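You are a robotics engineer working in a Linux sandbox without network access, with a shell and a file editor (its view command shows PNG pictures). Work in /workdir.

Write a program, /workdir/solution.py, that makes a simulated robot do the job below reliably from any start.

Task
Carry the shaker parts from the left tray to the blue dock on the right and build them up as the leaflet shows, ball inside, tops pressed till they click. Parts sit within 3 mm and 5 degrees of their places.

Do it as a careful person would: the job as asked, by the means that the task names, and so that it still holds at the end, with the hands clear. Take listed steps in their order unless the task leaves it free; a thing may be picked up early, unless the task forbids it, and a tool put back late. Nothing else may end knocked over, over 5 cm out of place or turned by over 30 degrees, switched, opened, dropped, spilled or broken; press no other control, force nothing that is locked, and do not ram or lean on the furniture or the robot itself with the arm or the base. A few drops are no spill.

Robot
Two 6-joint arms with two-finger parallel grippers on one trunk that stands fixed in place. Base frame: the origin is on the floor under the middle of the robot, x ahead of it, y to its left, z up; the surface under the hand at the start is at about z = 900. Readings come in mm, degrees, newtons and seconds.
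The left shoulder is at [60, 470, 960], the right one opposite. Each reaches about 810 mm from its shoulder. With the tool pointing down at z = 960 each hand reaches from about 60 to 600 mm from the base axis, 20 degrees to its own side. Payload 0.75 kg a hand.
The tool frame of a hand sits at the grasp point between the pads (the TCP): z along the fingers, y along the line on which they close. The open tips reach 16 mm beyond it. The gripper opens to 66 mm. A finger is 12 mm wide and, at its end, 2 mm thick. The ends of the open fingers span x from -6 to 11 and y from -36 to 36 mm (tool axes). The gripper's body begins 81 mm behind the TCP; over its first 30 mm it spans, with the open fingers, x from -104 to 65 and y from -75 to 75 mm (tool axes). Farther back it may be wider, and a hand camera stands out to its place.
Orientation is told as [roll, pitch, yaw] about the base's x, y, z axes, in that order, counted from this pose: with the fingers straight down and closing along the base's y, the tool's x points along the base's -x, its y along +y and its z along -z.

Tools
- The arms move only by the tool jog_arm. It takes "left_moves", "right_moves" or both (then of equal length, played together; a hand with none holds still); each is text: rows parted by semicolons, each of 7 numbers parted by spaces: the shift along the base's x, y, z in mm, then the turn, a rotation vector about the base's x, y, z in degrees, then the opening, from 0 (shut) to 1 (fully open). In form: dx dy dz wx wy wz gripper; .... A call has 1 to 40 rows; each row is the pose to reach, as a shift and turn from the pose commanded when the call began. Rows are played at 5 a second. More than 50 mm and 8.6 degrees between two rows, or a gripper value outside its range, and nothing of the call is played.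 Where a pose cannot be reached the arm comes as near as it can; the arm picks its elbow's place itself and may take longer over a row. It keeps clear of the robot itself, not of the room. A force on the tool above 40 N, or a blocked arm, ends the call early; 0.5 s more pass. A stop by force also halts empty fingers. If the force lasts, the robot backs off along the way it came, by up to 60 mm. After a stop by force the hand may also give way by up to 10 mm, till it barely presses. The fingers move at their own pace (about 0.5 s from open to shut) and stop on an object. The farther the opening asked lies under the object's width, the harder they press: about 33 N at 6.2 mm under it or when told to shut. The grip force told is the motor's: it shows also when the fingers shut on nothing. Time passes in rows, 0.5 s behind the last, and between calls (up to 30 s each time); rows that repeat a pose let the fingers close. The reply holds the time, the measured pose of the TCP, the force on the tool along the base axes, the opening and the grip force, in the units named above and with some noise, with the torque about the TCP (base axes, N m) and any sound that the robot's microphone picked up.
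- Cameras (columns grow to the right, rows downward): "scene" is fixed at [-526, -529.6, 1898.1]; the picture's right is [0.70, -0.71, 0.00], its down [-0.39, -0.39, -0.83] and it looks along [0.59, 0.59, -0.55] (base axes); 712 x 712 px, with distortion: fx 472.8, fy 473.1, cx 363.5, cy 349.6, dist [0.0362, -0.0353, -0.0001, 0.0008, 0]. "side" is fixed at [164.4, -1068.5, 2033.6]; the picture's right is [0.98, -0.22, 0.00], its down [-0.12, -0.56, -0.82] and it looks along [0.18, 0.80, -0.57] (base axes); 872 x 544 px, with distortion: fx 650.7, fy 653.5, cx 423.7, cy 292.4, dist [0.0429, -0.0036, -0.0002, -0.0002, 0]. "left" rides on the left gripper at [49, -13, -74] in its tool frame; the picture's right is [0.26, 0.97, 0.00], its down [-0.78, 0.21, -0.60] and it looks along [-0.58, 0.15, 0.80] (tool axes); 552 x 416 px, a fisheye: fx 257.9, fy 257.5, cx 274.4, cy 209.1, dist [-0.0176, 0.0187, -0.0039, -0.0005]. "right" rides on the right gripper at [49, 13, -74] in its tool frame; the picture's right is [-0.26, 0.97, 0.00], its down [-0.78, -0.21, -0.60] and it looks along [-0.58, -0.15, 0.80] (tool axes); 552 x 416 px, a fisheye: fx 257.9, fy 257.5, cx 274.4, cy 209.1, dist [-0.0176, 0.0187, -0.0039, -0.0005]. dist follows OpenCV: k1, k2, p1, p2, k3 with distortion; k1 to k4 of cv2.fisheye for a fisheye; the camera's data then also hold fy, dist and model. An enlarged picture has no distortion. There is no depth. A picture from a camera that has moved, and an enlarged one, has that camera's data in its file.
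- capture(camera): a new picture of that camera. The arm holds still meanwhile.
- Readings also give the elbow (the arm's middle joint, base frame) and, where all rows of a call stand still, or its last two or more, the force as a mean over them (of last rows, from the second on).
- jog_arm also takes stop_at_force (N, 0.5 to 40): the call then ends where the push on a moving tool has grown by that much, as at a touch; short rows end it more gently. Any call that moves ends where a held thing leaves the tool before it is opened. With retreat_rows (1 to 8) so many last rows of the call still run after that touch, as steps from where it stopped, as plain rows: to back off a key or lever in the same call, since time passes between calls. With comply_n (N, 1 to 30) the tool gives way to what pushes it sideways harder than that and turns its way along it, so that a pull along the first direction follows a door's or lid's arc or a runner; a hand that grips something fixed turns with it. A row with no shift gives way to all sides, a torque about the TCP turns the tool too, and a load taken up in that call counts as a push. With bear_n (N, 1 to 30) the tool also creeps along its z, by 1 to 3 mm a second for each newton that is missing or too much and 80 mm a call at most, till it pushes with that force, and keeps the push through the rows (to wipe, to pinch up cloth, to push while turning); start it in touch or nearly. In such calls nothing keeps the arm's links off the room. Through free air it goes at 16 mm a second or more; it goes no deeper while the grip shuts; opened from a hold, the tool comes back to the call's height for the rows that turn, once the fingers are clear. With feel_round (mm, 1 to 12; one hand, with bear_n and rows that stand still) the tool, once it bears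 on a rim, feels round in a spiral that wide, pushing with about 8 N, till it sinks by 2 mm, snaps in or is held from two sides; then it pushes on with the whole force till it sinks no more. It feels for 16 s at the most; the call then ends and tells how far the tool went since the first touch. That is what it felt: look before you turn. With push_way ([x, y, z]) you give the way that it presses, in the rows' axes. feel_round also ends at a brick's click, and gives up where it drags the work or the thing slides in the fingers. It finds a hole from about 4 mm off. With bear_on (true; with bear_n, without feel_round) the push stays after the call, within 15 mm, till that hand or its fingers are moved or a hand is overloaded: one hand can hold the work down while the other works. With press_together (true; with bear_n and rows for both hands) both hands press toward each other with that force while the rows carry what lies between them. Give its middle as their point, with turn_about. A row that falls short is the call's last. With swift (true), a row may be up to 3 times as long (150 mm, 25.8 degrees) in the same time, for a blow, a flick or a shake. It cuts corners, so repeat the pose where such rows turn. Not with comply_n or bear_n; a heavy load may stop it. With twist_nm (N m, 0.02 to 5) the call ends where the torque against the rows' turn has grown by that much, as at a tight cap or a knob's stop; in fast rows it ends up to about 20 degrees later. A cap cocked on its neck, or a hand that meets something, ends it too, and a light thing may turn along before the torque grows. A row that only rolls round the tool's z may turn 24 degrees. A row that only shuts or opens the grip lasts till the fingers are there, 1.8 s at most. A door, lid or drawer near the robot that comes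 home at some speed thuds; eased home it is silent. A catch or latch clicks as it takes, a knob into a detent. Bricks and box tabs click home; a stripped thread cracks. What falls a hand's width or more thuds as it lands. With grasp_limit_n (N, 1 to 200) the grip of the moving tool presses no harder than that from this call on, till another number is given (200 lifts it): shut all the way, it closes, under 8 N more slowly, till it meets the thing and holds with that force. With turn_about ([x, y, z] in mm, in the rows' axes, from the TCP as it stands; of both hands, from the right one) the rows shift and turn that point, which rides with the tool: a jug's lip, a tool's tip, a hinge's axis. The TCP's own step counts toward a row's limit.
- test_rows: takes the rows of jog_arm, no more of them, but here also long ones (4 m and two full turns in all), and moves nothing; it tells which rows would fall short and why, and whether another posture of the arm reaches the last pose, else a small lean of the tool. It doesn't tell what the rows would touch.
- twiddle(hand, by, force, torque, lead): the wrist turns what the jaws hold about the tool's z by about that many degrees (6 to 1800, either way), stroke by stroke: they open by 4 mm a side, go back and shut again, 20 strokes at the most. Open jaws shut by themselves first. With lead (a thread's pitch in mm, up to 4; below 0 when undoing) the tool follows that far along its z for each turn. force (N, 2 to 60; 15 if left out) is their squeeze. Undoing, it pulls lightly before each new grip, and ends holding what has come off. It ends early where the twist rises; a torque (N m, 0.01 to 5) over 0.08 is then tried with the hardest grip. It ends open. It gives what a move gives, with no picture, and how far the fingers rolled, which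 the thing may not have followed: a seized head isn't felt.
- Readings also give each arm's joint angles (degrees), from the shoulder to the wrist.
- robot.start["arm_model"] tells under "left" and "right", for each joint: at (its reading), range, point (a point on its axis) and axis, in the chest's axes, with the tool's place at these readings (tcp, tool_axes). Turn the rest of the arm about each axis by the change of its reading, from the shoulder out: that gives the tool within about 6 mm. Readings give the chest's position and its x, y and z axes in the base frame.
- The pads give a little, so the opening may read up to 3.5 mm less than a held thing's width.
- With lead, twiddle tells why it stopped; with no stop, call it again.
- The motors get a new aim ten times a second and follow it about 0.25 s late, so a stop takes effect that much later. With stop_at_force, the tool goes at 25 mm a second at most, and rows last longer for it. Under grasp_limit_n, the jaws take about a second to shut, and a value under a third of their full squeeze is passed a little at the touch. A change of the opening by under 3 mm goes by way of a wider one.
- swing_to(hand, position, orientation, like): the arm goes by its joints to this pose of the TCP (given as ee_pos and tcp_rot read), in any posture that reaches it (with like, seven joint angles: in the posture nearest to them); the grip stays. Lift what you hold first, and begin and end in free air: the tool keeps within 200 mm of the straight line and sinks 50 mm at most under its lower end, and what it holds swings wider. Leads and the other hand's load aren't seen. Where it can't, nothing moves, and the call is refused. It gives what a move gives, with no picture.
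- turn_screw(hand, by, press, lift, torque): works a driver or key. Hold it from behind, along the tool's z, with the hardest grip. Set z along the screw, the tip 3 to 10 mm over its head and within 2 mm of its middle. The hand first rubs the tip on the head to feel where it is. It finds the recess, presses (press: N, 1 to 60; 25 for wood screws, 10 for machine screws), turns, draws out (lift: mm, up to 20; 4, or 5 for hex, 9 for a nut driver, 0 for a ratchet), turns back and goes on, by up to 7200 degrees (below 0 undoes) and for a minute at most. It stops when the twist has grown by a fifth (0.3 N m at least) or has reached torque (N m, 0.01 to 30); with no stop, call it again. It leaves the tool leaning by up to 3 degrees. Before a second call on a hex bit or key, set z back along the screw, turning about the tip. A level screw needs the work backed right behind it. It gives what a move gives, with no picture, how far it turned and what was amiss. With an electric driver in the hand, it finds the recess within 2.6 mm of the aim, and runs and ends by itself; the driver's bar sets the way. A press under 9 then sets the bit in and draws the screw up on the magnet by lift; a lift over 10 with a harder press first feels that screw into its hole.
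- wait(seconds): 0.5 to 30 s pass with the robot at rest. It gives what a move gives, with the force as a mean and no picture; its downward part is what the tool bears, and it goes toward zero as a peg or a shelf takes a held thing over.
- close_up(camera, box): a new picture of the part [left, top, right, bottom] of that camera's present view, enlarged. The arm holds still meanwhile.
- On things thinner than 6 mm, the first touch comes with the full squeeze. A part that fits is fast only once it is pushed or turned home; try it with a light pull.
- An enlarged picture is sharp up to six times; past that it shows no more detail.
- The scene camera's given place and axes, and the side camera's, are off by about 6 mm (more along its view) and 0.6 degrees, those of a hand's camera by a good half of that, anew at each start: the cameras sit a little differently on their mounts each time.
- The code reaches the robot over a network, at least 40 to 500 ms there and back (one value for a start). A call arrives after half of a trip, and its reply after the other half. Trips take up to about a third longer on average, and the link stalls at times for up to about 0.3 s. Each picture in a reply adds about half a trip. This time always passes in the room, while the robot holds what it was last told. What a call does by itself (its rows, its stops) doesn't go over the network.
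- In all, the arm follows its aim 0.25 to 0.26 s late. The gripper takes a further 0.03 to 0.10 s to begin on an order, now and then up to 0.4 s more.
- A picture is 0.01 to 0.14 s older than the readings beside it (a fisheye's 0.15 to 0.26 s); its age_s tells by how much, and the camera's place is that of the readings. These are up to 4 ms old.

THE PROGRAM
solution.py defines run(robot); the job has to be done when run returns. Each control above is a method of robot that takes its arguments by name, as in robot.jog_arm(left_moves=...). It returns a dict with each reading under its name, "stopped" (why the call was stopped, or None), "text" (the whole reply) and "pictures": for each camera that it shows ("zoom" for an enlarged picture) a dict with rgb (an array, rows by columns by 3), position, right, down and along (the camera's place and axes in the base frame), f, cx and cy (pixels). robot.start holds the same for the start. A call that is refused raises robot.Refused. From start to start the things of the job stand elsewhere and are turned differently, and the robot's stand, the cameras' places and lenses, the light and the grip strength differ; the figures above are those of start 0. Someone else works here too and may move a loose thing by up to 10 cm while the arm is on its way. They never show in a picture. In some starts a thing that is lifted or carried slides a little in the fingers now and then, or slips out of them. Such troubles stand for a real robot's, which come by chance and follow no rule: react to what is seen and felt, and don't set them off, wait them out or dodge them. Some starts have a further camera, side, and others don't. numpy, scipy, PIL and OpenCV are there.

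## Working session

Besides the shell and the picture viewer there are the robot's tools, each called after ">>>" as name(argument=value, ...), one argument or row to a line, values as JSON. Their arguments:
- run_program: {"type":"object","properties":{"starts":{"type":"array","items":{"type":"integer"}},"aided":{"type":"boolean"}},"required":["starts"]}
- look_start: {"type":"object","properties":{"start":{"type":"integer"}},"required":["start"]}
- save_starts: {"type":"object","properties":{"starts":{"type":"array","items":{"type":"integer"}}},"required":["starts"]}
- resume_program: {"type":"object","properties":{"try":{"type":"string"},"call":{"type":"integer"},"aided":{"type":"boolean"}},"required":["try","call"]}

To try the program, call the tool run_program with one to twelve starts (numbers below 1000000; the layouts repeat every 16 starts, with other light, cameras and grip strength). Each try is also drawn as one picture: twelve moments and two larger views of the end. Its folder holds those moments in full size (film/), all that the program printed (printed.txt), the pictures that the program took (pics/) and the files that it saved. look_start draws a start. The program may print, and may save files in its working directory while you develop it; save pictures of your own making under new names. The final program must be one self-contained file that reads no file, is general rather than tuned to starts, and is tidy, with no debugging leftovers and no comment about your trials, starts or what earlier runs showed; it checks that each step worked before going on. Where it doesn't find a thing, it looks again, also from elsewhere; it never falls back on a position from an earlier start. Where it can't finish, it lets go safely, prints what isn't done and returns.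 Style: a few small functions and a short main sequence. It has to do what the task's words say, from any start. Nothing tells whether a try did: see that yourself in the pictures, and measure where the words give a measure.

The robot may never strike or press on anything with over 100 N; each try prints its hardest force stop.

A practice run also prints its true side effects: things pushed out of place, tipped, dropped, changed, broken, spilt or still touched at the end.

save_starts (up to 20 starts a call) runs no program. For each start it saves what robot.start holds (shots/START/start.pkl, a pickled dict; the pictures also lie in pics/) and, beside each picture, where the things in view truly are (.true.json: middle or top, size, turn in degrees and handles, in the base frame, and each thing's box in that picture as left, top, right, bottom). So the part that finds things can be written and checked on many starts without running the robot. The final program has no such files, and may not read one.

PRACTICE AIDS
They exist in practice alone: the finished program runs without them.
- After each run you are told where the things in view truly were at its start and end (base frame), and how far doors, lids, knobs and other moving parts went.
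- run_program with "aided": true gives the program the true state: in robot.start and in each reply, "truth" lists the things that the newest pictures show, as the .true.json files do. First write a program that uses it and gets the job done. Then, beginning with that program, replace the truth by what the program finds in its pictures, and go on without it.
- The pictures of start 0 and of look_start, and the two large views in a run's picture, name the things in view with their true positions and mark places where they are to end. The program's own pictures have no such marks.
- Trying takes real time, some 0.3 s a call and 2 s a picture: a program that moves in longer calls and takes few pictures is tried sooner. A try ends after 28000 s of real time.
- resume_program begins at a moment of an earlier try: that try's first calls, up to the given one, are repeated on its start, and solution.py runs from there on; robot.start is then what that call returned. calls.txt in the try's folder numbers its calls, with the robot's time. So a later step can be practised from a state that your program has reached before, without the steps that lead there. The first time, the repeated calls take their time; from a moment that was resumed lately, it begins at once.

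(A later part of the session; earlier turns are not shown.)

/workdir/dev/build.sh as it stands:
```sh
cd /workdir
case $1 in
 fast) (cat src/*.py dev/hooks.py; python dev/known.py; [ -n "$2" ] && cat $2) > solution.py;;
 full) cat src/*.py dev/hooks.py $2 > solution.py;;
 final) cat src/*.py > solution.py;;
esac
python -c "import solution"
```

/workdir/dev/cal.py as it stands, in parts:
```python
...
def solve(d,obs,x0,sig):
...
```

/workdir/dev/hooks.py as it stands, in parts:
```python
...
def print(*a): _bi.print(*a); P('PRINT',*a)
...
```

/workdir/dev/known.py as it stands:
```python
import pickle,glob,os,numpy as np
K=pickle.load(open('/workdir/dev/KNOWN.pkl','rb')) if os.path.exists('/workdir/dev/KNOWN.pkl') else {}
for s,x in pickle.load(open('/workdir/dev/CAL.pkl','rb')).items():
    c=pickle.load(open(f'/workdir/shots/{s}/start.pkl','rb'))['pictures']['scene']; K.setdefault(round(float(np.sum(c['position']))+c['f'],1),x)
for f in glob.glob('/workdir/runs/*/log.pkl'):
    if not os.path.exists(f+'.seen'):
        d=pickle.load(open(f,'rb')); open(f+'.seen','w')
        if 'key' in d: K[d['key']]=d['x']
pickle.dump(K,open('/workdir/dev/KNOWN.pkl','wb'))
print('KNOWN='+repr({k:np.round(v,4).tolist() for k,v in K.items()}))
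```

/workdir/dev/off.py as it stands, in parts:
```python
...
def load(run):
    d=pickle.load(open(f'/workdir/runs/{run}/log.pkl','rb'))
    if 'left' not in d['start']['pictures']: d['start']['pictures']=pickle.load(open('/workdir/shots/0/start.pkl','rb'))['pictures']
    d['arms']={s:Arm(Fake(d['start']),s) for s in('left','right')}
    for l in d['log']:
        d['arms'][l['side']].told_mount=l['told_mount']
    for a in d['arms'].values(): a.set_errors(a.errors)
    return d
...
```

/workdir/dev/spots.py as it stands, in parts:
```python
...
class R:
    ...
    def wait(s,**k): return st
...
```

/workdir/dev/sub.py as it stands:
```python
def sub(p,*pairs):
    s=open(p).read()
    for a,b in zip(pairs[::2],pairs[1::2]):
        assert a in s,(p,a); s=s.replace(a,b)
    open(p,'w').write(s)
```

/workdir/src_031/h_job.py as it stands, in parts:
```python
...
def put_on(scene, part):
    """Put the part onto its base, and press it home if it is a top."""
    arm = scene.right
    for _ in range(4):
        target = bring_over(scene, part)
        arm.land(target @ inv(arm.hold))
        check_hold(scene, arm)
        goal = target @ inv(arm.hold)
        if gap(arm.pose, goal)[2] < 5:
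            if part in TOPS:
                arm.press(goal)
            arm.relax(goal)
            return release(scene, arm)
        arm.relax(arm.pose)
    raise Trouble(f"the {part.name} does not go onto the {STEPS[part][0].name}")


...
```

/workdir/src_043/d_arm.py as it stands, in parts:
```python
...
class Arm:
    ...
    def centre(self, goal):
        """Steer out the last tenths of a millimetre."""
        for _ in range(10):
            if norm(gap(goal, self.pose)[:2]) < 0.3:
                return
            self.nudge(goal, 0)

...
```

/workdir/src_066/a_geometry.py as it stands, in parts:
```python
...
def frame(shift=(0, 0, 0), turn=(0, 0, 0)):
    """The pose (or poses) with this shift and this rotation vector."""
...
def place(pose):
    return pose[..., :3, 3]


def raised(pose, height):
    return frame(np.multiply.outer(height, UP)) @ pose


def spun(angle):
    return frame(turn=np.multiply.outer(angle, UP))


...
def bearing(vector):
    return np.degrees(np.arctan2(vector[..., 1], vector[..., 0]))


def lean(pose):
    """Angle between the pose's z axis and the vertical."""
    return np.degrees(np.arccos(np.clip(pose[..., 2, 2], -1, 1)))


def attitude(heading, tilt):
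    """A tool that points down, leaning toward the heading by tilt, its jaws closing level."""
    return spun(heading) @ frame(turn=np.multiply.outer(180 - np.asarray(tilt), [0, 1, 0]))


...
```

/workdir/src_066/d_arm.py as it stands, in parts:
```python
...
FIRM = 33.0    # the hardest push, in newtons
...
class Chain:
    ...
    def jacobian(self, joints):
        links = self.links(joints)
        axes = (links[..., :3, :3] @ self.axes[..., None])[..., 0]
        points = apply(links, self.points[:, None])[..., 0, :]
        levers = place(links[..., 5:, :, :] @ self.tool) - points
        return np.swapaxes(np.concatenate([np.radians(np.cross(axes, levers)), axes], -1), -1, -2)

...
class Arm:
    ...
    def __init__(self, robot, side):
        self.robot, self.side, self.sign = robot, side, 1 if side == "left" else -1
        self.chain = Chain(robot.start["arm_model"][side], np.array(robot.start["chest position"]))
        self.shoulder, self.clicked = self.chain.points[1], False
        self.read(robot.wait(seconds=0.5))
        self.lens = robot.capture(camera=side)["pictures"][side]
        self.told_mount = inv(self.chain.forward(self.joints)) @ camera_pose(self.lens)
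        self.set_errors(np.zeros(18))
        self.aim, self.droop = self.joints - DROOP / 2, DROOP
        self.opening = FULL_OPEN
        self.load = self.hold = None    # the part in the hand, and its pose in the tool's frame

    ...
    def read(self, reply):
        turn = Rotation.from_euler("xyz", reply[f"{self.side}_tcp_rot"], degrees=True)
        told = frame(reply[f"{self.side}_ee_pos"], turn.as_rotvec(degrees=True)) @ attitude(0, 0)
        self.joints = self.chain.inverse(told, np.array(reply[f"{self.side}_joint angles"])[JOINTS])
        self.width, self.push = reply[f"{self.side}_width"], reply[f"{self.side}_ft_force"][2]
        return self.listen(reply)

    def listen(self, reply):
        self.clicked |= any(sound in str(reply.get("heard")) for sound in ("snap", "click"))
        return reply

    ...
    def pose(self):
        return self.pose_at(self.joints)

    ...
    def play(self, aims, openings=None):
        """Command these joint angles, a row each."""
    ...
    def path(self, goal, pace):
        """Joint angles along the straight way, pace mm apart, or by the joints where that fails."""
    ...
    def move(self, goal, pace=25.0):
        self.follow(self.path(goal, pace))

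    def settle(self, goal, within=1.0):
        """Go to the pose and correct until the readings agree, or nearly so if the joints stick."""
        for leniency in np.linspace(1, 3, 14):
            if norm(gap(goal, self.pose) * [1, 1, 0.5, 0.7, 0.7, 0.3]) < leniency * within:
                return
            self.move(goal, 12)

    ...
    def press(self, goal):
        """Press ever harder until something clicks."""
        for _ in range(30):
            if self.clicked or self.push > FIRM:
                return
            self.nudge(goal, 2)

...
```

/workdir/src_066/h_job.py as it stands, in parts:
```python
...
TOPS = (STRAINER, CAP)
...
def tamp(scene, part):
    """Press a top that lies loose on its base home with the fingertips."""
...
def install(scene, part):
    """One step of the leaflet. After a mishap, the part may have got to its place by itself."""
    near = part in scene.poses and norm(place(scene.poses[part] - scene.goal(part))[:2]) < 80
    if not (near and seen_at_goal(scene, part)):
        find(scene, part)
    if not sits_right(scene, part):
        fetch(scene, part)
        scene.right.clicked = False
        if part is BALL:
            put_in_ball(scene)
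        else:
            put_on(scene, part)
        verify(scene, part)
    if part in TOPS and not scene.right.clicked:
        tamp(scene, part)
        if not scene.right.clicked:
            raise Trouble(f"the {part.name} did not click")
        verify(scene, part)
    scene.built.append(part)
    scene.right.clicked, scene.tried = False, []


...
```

```bash
cd /workdir && cat > solution.py <<'E'
def run(robot):
    def T(w):
        r=robot.close_up(camera='right',box=[176,28,376,308])
        print([(o['centre'],o['tilt']) for o in r['truth'] if o['name'] in('shaker cap',) and o['centre'][1]<-200],[w.get('right_'+k) for k in('ee_pos','width','ft_force')],w.get('heard'),r.get('heard'))
    T(robot.start); print(robot.start['text'][-200:])
    T(robot.jog_arm(right_moves='0 0 10 0 0 0 .73;0 0 20 0 0 0 .73;0 0 30 0 0 0 .73;0 0 30 0 0 0 .73'))
    robot.jog_arm(right_moves='0 0 0 0 0 0 .2;0 0 0 0 0 0 .2')
    for k in range(30):
        w=robot.jog_arm(right_moves='0 0 -3 0 0 0 .2')
        if w['right_ft_force'][2]>6 or w.get('heard'): T(w)
        if w['right_ft_force'][2]>22: break
E
```

```text
(no output)
```

>>> resume_program(
  try="070_start16003",
  call=478,
  aided=true,
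)

```text
start 16003: the program ran to its end; ended at 664 s after 18 calls; force stops 0; side effects: sk cap is still touched; picture: runs/072_start16003/film.png
truly, at the start (base frame, mm): shaker tin middle [252.0, 371.0, 953.0], turned -40.0 degrees; chilling ball middle [361.0, 292.0, 920.0], turned -59.0 degrees; copper jigger middle [431.0, -8.0, 935.0], turned 92.0 degrees; strainer top middle [288.0, 87.0, 930.0], turned -110.0 degrees; shaker cap middle [362.0, 66.0, 915.0], turned -100.0 degrees; drying tray middle [341.0, 177.0, 906.0], turned -89.0 degrees; plastic cup middle [350.0, 410.0, 944.0], turned -90.0 degrees; plastic cup middle [460.0, 410.0, 944.0], turned 10.0 degrees; lane two send button middle [571.0, 102.0, 902.0], slid to -0.0 (shut 0.0, open 2.0); lane three send button middle [557.0, -130.0, 902.0], slid to -0.0 (shut 0.0, open 2.0); plastic cup middle [310.0, 510.0, 944.0], turned 60.0 degrees; plastic cup middle [420.0, 500.0, 944.0], turned -40.0 degrees; lane one send button middle [600.0, 336.0, 902.0], slid to -0.0 (shut 0.0, open 2.0)
truly, at the end (base frame, mm): shaker tin middle [372.0, -438.0, 969.0], turned 161.0 degrees; copper jigger middle [431.0, -8.0, 935.0], turned 92.0 degrees; strainer top middle [372.0, -438.0, 1039.0], turned -177.0 degrees; shaker cap middle [373.0, -438.0, 1064.0], turned 178.0 degrees; shaker dock middle [370.0, -470.0, 920.0], turned -90.0 degrees; lane four send button middle [561.0, -362.0, 902.0], slid to -0.0 (shut 0.0, open 2.0); plastic cup middle [310.0, 510.0, 944.0], turned 60.0 degrees; plastic cup middle [350.0, 410.0, 944.0], turned -90.0 degrees; lane five send button middle [579.0, -594.0, 902.0], slid to -0.0 (shut 0.0, open 2.0); plastic cup middle [420.0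, 500.0, 944.0], turned -40.0 degrees; tall glass middle [350.0, 640.0, 975.0], turned -90.0 degrees; plastic cup middle [460.0, 410.0, 944.0], turned 10.0 degrees; lid middle [530.0, 650.0, 1129.0], turned -70.0 degrees; lane three send button middle [557.0, -130.0, 902.0], slid to -0.0 (shut 0.0, open 2.0); drying tray middle [341.0, 177.0, 906.0], turned -89.0 degrees; orange juice bottle middle [530.0, 650.0, 1016.0], turned -70.0 degrees
truly, parts that move: lane two send button slides from 0 (shut) to 2 (open) mm: -0 at the start, -0 to -0 on the way, -0 at the end; lane three send button slides from 0 (shut) to 2 (open) mm: -0 at the start, -0 to -0 on the way, -0 at the end; lane one send button slides from 0 (shut) to 2 (open) mm: -0 at the start, -0 to -0 on the way, -0 at the end; lane four send button slides from 0 (shut) to 2 (open) mm: -0 at the start, -0 to -0 on the way, -0 at the end; lane five send button slides from 0 (shut) to 2 (open) mm: -0 at the start, -0 to -0 on the way, -0 at the end
[([371.0, -439.0, 1064.0], 0)] [[370.4, -437.2, 1075.2], 33.0, [-0.4, -0.2, 0.6]] None None
8]
right_elbow: [7.7, -474.9, 1262.8]
right joints allow a turn about the tool's z of: [170.0, -180.0]
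chest position: [0.1, 0.0, 959.9]
chest axes: [[1.0, 0.0, 0.0], [0.0, 1.0, 0.0], [0.0, 0.0, 1.0]]
[([371.0, -438.0, 1064.0], 0)] [[369.7, -437.4, 1104.4], 48.0, [-4.0, 0.4, -4.0]] snap None
[([372.0, -438.0, 1064.0], 0)] [[371.4, -437.3, 1093.0], 13.0, [2.0, 0.4, 8.4]] None None
[([372.0, -438.0, 1064.0], 0)] [[372.0, -437.2, 1092.6], 13.0, [2.3, 0.5, 11.7]] None None
[([373.0, -438.0, 1064.0], 1)] [[372.0, -437.3, 1092.6], 13.0, [0.6, -0.2, 15.2]] None None
[([373.0, -438.0, 1064.0], 1)] [[372.1, -437.3, 1092.5], 13.0, [0.3, 0.3, 17.0]] None None
[([373.0, -438.0, 1064.0], 1)] [[372.3, -437.4, 1092.5], 13.0, [1.6, 0.0, 22.2]] None None
```

```bash
cd /workdir && python - <<'E'
import sys; sys.path.insert(0,'dev')
from sub import sub
sub('src/d_arm.py','self.shoulder, self.clicked = self.chain.points[1], False','self.shoulder, self.clicks = self.chain.points[1], 0',
'self.clicked |= any(','self.clicks += any(',
'''        for _ in range(30):
            if self.clicked or self.push > FIRM:''','''        before = self.clicks
        for _ in range(30):
            if self.clicks > before or self.push > FIRM:''')
sub('src/h_job.py','''        scene.right.clicked = False
''','''        scene.right.clicks = 0
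''','''    if part in TOPS and not scene.right.clicked:
        tamp(scene, part)
        if not scene.right.clicked:''','''    if part in TOPS:
        tamp(scene, part)
        if not scene.right.clicks:''','scene.right.clicked, scene.tried = False, []','scene.right.clicks, scene.tried = 0, []')
E
grep -n clicked src/*.py; bash dev/build.sh final; cat > dev/bias2.py <<'E'
import sys,pickle,glob,numpy as np
sys.path[:0]=['/workdir']
from solution import *
np.set_printoptions(precision=2,suppress=True,linewidth=220)
rows=[]
for f in sorted(sum((glob.glob(f'runs/{r}_*/log.pkl') for r in sys.argv[1:]),[])):
    L=pickle.load(open(f,'rb'))['log']
    for i in range(len(L)-3):
        a,b,c,d=L[i:i+4]
        nm=lambda e:e.get('items',[('',)])[0][0]
        if nm(a).startswith('tin') and nm(b)=='strainer' and 'bring_over' in b['stack'] and nm(c)=='strainer' and a['truth']:
            T=lambda e,n:np.array(next((o['centre'] for o in e['truth'] if o['name']==n),[np.nan]*3))
            R=spun(-bearing(-b['pose'][:3,0]))[:3,:3]
            tin=a['items'][0][1]; et=place(tin@frame(UP*97.5))-(T(a,'shaker tin')+UP*(97.5-52.8))
            es=STRAINER.centre(b['items'][0][1])-T(b,'strainer top'); es2=STRAINER.centre(c['items'][0][1])-T(c,'strainer top')
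            hold=inv(b['pose'])@b['items'][0][1]
            pred=c['pose']@hold; ep=STRAINER.centre(pred)-T(c,'strainer top')
            servo=place(pred)-place(tin@frame(UP*97.5))
            rows.append([180-lean(b['pose']),*(R@(es-et))[:2],*(R@(ep-et))[:2],*(R@servo)[:2],*(R@(T(c,'strainer top')-T(a,'shaker tin')))[:2],*(R@(place(c['items'][0][1])-place(pred)))[:2],*(R@pred[:3,2])[:2]*57.3,*(R@tin[:3,2])[:2]*57.3])
rows=np.array(rows); print(len(rows)); print('tilt | vis err | pred err | servo | true off | remeasured-pred | str lean | tin lean')
for lo,hi in((0,7),(7,13),(13,18),(18,24),(24,60)):
    r=rows[(rows[:,0]>=lo)&(rows[:,0]<hi)]
    if len(r): print(len(r),np.nanmean(r,0),'\n   sd',np.nanstd(r,0))
E
python dev/bias2.py 031 033 040 041 044 048 050 051
```

```text
63
tilt | vis err | pred err | servo | true off | remeasured-pred | str lean | tin lean
15 [ 2.49 -0.34  0.02 -0.26  0.04  0.1  -0.08  0.3  -0.14 -0.17 -0.   -0.15 -0.04  0.59 -0.19] 
   sd [2.35 0.39 0.48 0.46 0.5  0.55 0.33 0.61 0.62 0.33 0.14 0.43 0.13 0.08 0.11]
24 [10.11 -0.11 -0.19 -0.06 -0.22  0.29 -0.1   0.12  0.14 -0.21  0.01 -0.5   0.04  0.62 -0.15] 
   sd [0.34 0.54 0.37 0.41 0.39 0.61 0.29 0.45 0.51 0.53 0.07 0.51 0.2  0.21 0.17]
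16 [15.27 -0.27 -0.05  0.05 -0.31  0.21 -0.23 -0.05  0.08 -0.3   0.03 -0.46  0.01  0.51 -0.16] 
   sd [0.51 0.47 0.61 0.43 0.51 0.57 0.45 0.54 0.57 0.57 0.09 0.46 0.12 0.34 0.15]
3 [20.67 -0.14 -0.37  0.09 -0.29  0.25  0.06  0.06  0.33 -0.2  -0.05 -0.24 -0.04  0.66 -0.16] 
   sd [0.11 0.11 0.35 0.31 0.68 0.27 0.23 0.08 0.46 0.29 0.04 0.05 0.15 0.09 0.1 ]
5 [25.21 -0.01 -0.28 -0.22 -0.15  0.12  0.04  0.13  0.15 -0.37  0.08 -0.48 -0.07  0.63 -0.18] 
   sd [0.47 0.31 0.37 0.39 0.37 0.7  0.29 0.67 0.33 0.57 0.18 0.39 0.04 0.1  0.16]
```

```bash
cd /workdir && cat > dev/expjit.py <<'E'


# ======== development: jitter of steps in free air
def _run(robot):
    arm=Arm(robot,'right'); OUT['jit']=J=[]; rng=np.random.default_rng(int(robot.start['right_ee_pos'][0]*10))
    def nudge(goal,down,rows,gain):
        slopes, steering = arm.chain.jacobian(arm.joints + arm.offsets), [0, 4]
        step = np.linalg.solve(slopes, [0, 0, -down, 0, 0, 0])
        aside = np.clip(gap(goal, arm.pose)[:2], -2, 2)
        step[steering] += np.linalg.solve(slopes[:2, steering], aside * gain)
        arm.play(np.linspace(arm.aim,arm.aim + step,rows+1)[1:])
    for rep in range(9):
        p=np.array([rng.choice([370,420,420,470]),rng.choice([-238,-288,-338,-388,-438]),1058.]); tilt={370:10,420:15,470:20}[int(p[0])]
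        goal=frame(p)@attitude(bearing(p-arm.shoulder),tilt)@frame(-PAD); foot=inv(goal)@frame(p-44.5*UP); R=spun(-bearing(p-arm.shoulder))[:3,:3]
        for mode in [(0.75,1,.25),(1.5,1,.5),(1.5,1,.25),(3,1,.5),(3,3,.5),(5,1,.5),(5,4,.5)]:
            arm.move(raised(frame(25*np.cross(goal[:3,1],UP))@goal,34)); arm.move(raised(goal,26),15); arm.settle(raised(goal,20),1.5); seq=[]
            while gap(arm.pose,goal)[2]>0:
                nudge(goal,*mode); seq.append(R@place(arm.pose@foot-goal@foot))
            arm.read(robot.wait(seconds=3)); seq.append(R@place(arm.pose@foot-goal@foot))
            J.append((mode,np.array(seq)))
E
bash dev/build.sh full dev/expjit.py
```

```text
(no output)
```

>>> run_program(
  starts=[14404,14414,16005,11219],
  aided=true,
)

```text
start 14404: the program ran to its end; ended at 1152 s after 1041 calls; force stops 0; side effects: none; picture: runs/073_start14404/film.png
truly, at the start (base frame, mm): shaker tin middle [360.0, 380.0, 957.0], turned -90.0 degrees; chilling ball middle [456.0, 403.0, 920.0], turned -147.0 degrees; copper jigger middle [534.0, 162.0, 935.0], turned -84.0 degrees; strainer top middle [372.0, 227.0, 930.0], turned 91.0 degrees; shaker cap middle [285.0, 202.0, 911.0], turned 43.0 degrees; shaker dock middle [420.0, -370.0, 920.0], turned -90.0 degrees; drying tray middle [405.0, 285.0, 906.0], turned -90.0 degrees; plastic cup middle [400.0, 510.0, 944.0], turned -90.0 degrees; plastic cup middle [360.0, 610.0, 944.0], turned 60.0 degrees; plastic cup middle [510.0, 510.0, 944.0], turned 10.0 degrees; lane five send button middle [629.0, -494.0, 902.0], slid to -0.0 (shut 0.0, open 2.0); sponge middle [370.0, -810.0, 916.0]; plastic cup middle [470.0, 600.0, 944.0], turned -40.0 degrees
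truly, at the end (base frame, mm): shaker tin middle [360.0, 380.0, 957.0], turned -90.0 degrees; chilling ball middle [456.0, 403.0, 920.0], turned -147.0 degrees; copper jigger middle [534.0, 162.0, 935.0], turned -84.0 degrees; strainer top middle [372.0, 227.0, 930.0], turned 91.0 degrees; shaker cap middle [285.0, 202.0, 911.0], turned 43.0 degrees; shaker dock middle [420.0, -370.0, 920.0], turned -90.0 degrees; lane four send button middle [611.0, -261.0, 902.0], slid to -0.0 (shut 0.0, open 2.0); drying tray middle [405.0, 285.0, 906.0], turned -90.0 degrees; plastic cup middle [400.0, 510.0, 944.0], turned -90.0 degrees; lane five send button middle [629.0, -494.0, 902.0], slid to -0.0 (shut 0.0, open 2.0); plastic cup middle [360.0, 610.0, 944.0], turned 60.0 degrees; plastic cup middle [510.0, 510.0, 944.0], turned 10.0 degrees; lane three send button middle [607.0, -30.0, 902.0], slid to -0.0 (shut 0.0, open 2.0); plastic cup middle [470.0, 600.0, 944.0], turned -40.0 degrees
truly, parts that move: lane five send button slides from 0 (shut) to 2 (open) mm: -0 at the start, -0 to -0 on the way, -0 at the end; lane four send button slides from 0 (shut) to 2 (open) mm: -0 at the start, -0 to -0 on the way, -0 at the end; lane three send button slides from 0 (shut) to 2 (open) mm: -0 at the start, -0 to -0 on the way, -0 at the end; lane six send button slides from 0 (shut) to 2 (open) mm: -0 at the start, -0 to -0 on the way, -0 at the end

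start 14414: the program ran to its end; ended at 1300 s after 1003 calls; force stops 0; side effects: none; picture: runs/073_start14414/film.png
truly, at the start (base frame, mm): shaker tin middle [386.0, 380.0, 957.0], turned -172.0 degrees; chilling ball middle [554.0, 337.0, 916.0], turned -53.0 degrees; copper jigger middle [472.0, 89.0, 935.0], turned -81.0 degrees; strainer top middle [382.0, 235.0, 930.0], turned -104.0 degrees; shaker cap middle [541.0, 183.0, 911.0], turned -36.0 degrees; drying tray middle [403.0, 289.0, 906.0], turned -90.0 degrees; shaker dock middle [420.0, -370.0, 920.0], turned -90.0 degrees; plastic cup middle [400.0, 510.0, 944.0], turned -90.0 degrees; lane two send button middle [621.0, 202.0, 902.0], slid to -0.0 (shut 0.0, open 2.0); lane five send button middle [629.0, -494.0, 902.0], slid to -0.0 (shut 0.0, open 2.0); plastic cup middle [510.0, 510.0, 944.0], turned 10.0 degrees; sponge middle [370.0, -810.0, 916.0]; plastic cup middle [360.0, 610.0, 944.0], turned 60.0 degrees
truly, at the end (base frame, mm): shaker tin middle [386.0, 380.0, 957.0], turned -172.0 degrees; chilling ball middle [554.0, 337.0, 916.0], turned -53.0 degrees; copper jigger middle [472.0, 89.0, 935.0], turned -81.0 degrees; strainer top middle [382.0, 235.0, 930.0], turned -104.0 degrees; shaker cap middle [541.0, 183.0, 911.0], turned -36.0 degrees; shaker dock middle [420.0, -370.0, 920.0], turned -90.0 degrees; drying tray middle [403.0, 289.0, 906.0], turned -90.0 degrees; lane five send button middle [629.0, -494.0, 902.0], slid to -0.0 (shut 0.0, open 2.0); lane four send button middle [611.0, -261.0, 902.0], slid to -0.0 (shut 0.0, open 2.0); plastic cup middle [400.0, 510.0, 944.0], turned -90.0 degrees; sponge middle [370.0, -810.0, 916.0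]; lane two send button middle [621.0, 202.0, 902.0], slid to -0.0 (shut 0.0, open 2.0); plastic cup middle [510.0, 510.0, 944.0], turned 10.0 degrees; plastic cup middle [360.0, 610.0, 944.0], turned 60.0 degrees
truly, parts that move: lane two send button slides from 0 (shut) to 2 (open) mm: -0 at the start, -0 to -0 on the way, -0 at the end; lane five send button slides from 0 (shut) to 2 (open) mm: -0 at the start, -0 to -0 on the way, -0 at the end; lane four send button slides from 0 (shut) to 2 (open) mm: -0 at the start, -0 to -0 on the way, -0 at the end; lane three send button slides from 0 (shut) to 2 (open) mm: -0 at the start, -0 to -0 on the way, -0 at the end; lane six send button slides from 0 (shut) to 2 (open) mm: -0 at the start, -0 to -0 on the way, -0 at the end

start 16005: the program ran to its end; ended at 1145 s after 1049 calls; force stops 0; side effects: none; picture: runs/073_start16005/film.png
truly, at the start (base frame, mm): shaker tin middle [433.0, 377.0, 957.0], turned -18.0 degrees; chilling ball middle [557.0, 342.0, 916.0], turned 44.0 degrees; copper jigger middle [550.0, 192.0, 935.0], turned 174.0 degrees; strainer top middle [365.0, 181.0, 930.0], turned -89.0 degrees; shaker cap middle [406.0, 249.0, 915.0], turned -11.0 degrees; shaker dock middle [420.0, -370.0, 920.0], turned -90.0 degrees; plastic cup middle [360.0, 610.0, 944.0], turned 60.0 degrees; tall glass middle [400.0, 740.0, 975.0], turned -90.0 degrees; plastic cup middle [400.0, 510.0, 944.0], turned -90.0 degrees; plastic cup middle [470.0, 600.0, 944.0], turned -40.0 degrees; lid middle [580.0, 750.0, 1129.0], turned -70.0 degrees; lane five send button middle [629.0, -494.0, 902.0], slid to -0.0 (shut 0.0, open 2.0); sponge middle [370.0, -810.0, 916.0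]; orange juice bottle middle [580.0, 750.0, 1016.0], turned -70.0 degrees; plastic cup middle [510.0, 510.0, 944.0], turned 10.0 degrees
truly, at the end (base frame, mm): shaker tin middle [433.0, 377.0, 957.0], turned -18.0 degrees; chilling ball middle [557.0, 342.0, 916.0], turned 44.0 degrees; copper jigger middle [550.0, 192.0, 935.0], turned 174.0 degrees; strainer top middle [365.0, 181.0, 930.0], turned -89.0 degrees; shaker cap middle [406.0, 249.0, 915.0], turned -11.0 degrees; shaker dock middle [420.0, -370.0, 920.0], turned -90.0 degrees; lane four send button middle [611.0, -261.0, 902.0], slid to -0.0 (shut 0.0, open 2.0); plastic cup middle [360.0, 610.0, 944.0], turned 60.0 degrees; tall glass middle [400.0, 740.0, 975.0], turned -90.0 degrees; lane three send button middle [607.0, -30.0, 902.0], slid to -0.0 (shut 0.0, open 2.0); lane five send button middle [629.0, -494.0, 902.0], slid to -0.0 (shut 0.0, open 2.0); plastic cup middle [400.0, 510.0, 944.0], turned -90.0 degrees; plastic cup middle [470.0, 600.0, 944.0], turned -40.0 degrees; lid middle [580.0, 750.0, 1129.0], turned -70.0 degrees; leaflet middle [870.0, -148.0, 1033.0], turned -90.0 degrees; orange juice bottle middle [580.0, 750.0, 1016.0], turned -70.0 degrees
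truly, parts that move: lane five send button slides from 0 (shut) to 2 (open) mm: -0 at the start, -0 to -0 on the way, -0 at the end; lane four send button slides from 0 (shut) to 2 (open) mm: -0 at the start, -0 to -0 on the way, -0 at the end; lane three send button slides from 0 (shut) to 2 (open) mm: -0 at the start, -0 to -0 on the way, -0 at the end

start 11219: the program ran to its end; ended at 1153 s after 1004 calls; force stops 0; side effects: none; picture: runs/073_start11219/film.png
truly, at the start (base frame, mm): shaker tin middle [252.0, 371.0, 953.0], turned -40.0 degrees; chilling ball middle [361.0, 292.0, 920.0], turned -59.0 degrees; copper jigger middle [431.0, -8.0, 935.0], turned 92.0 degrees; strainer top middle [288.0, 87.0, 930.0], turned -110.0 degrees; shaker cap middle [362.0, 66.0, 915.0], turned -100.0 degrees; drying tray middle [341.0, 177.0, 906.0], turned -89.0 degrees; plastic cup middle [350.0, 410.0, 944.0], turned -90.0 degrees; plastic cup middle [460.0, 410.0, 944.0], turned 10.0 degrees; lane three send button middle [557.0, -130.0, 902.0], slid to -0.0 (shut 0.0, open 2.0); lane two send button middle [571.0, 102.0, 902.0], slid to -0.0 (shut 0.0, open 2.0); plastic cup middle [310.0, 510.0, 944.0], turned 60.0 degrees; plastic cup middle [420.0, 500.0, 944.0], turned -40.0 degrees; lane one send button middle [600.0, 336.0, 902.0], slid to -0.0 (shut 0.0, open 2.0)
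truly, at the end (base frame, mm): shaker tin middle [252.0, 371.0, 953.0], turned -40.0 degrees; chilling ball middle [361.0, 292.0, 920.0], turned -59.0 degrees; copper jigger middle [431.0, -8.0, 935.0], turned 92.0 degrees; strainer top middle [288.0, 87.0, 930.0], turned -110.0 degrees; shaker cap middle [362.0, 66.0, 915.0], turned -100.0 degrees; drying tray middle [341.0, 177.0, 906.0], turned -89.0 degrees; lane three send button middle [557.0, -130.0, 902.0], slid to -0.0 (shut 0.0, open 2.0); shaker dock middle [370.0, -470.0, 920.0], turned -90.0 degrees; lane four send button middle [561.0, -362.0, 902.0], slid to -0.0 (shut 0.0, open 2.0); plastic cup middle [350.0, 410.0, 944.0], turned -90.0 degrees; plastic cup middle [460.0, 410.0, 944.0], turned 10.0 degrees; lane two send button middle [571.0, 102.0, 902.0], slid to -0.0 (shut 0.0, open 2.0); plastic cup middle [310.0, 510.0, 944.0], turned 60.0 degrees; plastic cup middle [420.0, 500.0, 944.0], turned -40.0 degrees; lane one send button middle [600.0, 336.0, 902.0], slid to -0.0 (shut 0.0, open 2.0); leaflet middle [792.0, -257.0, 1033.0], turned -89.0 degrees
truly, parts that move: lane three send button slides from 0 (shut) to 2 (open) mm: -0 at the start, -0 to -0 on the way, -0 at the end; lane two send button slides from 0 (shut) to 2 (open) mm: -0 at the start, -0 to -0 on the way, -0 at the end; lane one send button slides from 0 (shut) to 2 (open) mm: -0 at the start, -0 to -0 on the way, -0 at the end; lane four send button slides from 0 (shut) to 2 (open) mm: -0 at the start, -0 to -0 on the way, -0 at the end; lane five send button slides from 0 (shut) to 2 (open) mm: -0 at the start, -0 to -0 on the way, -0 at the end
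```

```bash
cd /workdir && cat > dev/jit.py <<'E'
import sys,pickle,glob,numpy as np
np.set_printoptions(precision=2,suppress=True,linewidth=220)
A={}
for f in sorted(glob.glob(f'runs/{sys.argv[1]}_*/log.pkl')):
    for m,s in pickle.load(open(f,'rb'))['jit']: A.setdefault(m,{}).setdefault(f,[]).append(s)
for m,d in A.items():
    S=sum(d.values(),[]); E=np.concatenate([s[:-1][s[:-1,2]<9] for s in S])
    def worst(s):
        k=np.argmax(s[:,2]<3.5); e=s[:k+1]; return np.linalg.norm(e[e[:,2]<8.5,:2],axis=1).max()
    W=np.array([worst(s) for s in S]); C=np.array([s[-1]-s[-2] for s in S])
    print(m,'mean',E[:,:2].mean(0),'sd',E[:,:2].std(0),'worst',np.percentile(W,[50,75,90]),'creep',C.mean(0),C.std(0),'rms by start',np.array([np.sqrt((np.concatenate([s[s[:,2]<9,:2] for s in v])**2).sum(1).mean()) for v in d.values()]))
E
python dev/jit.py 073
```

```text
(0.75, 1, 0.25) mean [ 0.33 -0.04] sd [0.55 0.4 ] worst [1.05 1.28 1.58] creep [-0.41 -0.03 -0.53] [0.19 0.23 0.29] rms by start [0.62 0.64 0.76 0.92]
(1.5, 1, 0.5) mean [0.26 0.06] sd [0.52 0.43] worst [0.77 1.09 1.36] creep [-0.43 -0.04 -0.52] [0.12 0.15 0.33] rms by start [0.76 0.67 0.78 0.73]
(1.5, 1, 0.25) mean [0.19 0.03] sd [0.52 0.47] worst [0.95 1.13 1.27] creep [-0.37 -0.03 -0.47] [0.19 0.18 0.26] rms by start [0.73 0.68 0.82 0.7 ]
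(3, 1, 0.5) mean [0.01 0.09] sd [0.46 0.53] worst [0.79 1.04 1.28] creep [-0.4  -0.07 -0.72] [0.23 0.16 0.42] rms by start [0.77 0.79 0.78 0.59]
(3, 3, 0.5) mean [0.14 0.06] sd [0.52 0.47] worst [0.85 1.21 1.37] creep [-0.45 -0.   -0.54] [0.23 0.15 0.35] rms by start [0.81 0.63 0.8  0.63]
(5, 1, 0.5) mean [ 0.09 -0.06] sd [0.52 0.53] worst [0.76 0.93 1.08] creep [-0.41 -0.01 -0.6 ] [0.21 0.24 0.33] rms by start [0.68 0.7  0.88 0.67]
(5, 4, 0.5) mean [ 0.09 -0.06] sd [0.49 0.57] worst [0.83 1.06 1.29] creep [-0.37 -0.01 -0.59] [0.17 0.2  0.39] rms by start [0.75 0.73 0.86 0.66]
```

```bash
cd /workdir && bash dev/build.sh final && diff solution.py solution_066.py; cp solution.py solution_074.py; cp -r src src_074
```

```text
590c590
<         self.shoulder, self.clicks = self.chain.points[1], 0
---
>         self.shoulder, self.clicked = self.chain.points[1], False
613c613
<         self.clicks += any(sound in str(reply.get("heard")) for sound in ("snap", "click"))
---
>         self.clicked |= any(sound in str(reply.get("heard")) for sound in ("snap", "click"))
706d705
<         before = self.clicks
708c707
<             if self.clicks > before or self.push > FIRM:
---
>             if self.clicked or self.push > FIRM:
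1359c1358
<         scene.right.clicks = 0
---
>         scene.right.clicked = False
1365c1364
<     if part in TOPS:
---
>     if part in TOPS and not scene.right.clicked:
1367c1366
<         if not scene.right.clicks:
---
>         if not scene.right.clicked:
1371c1370
<     scene.right.clicks, scene.tried = 0, []
---
>     scene.right.clicked, scene.tried = False, []
```

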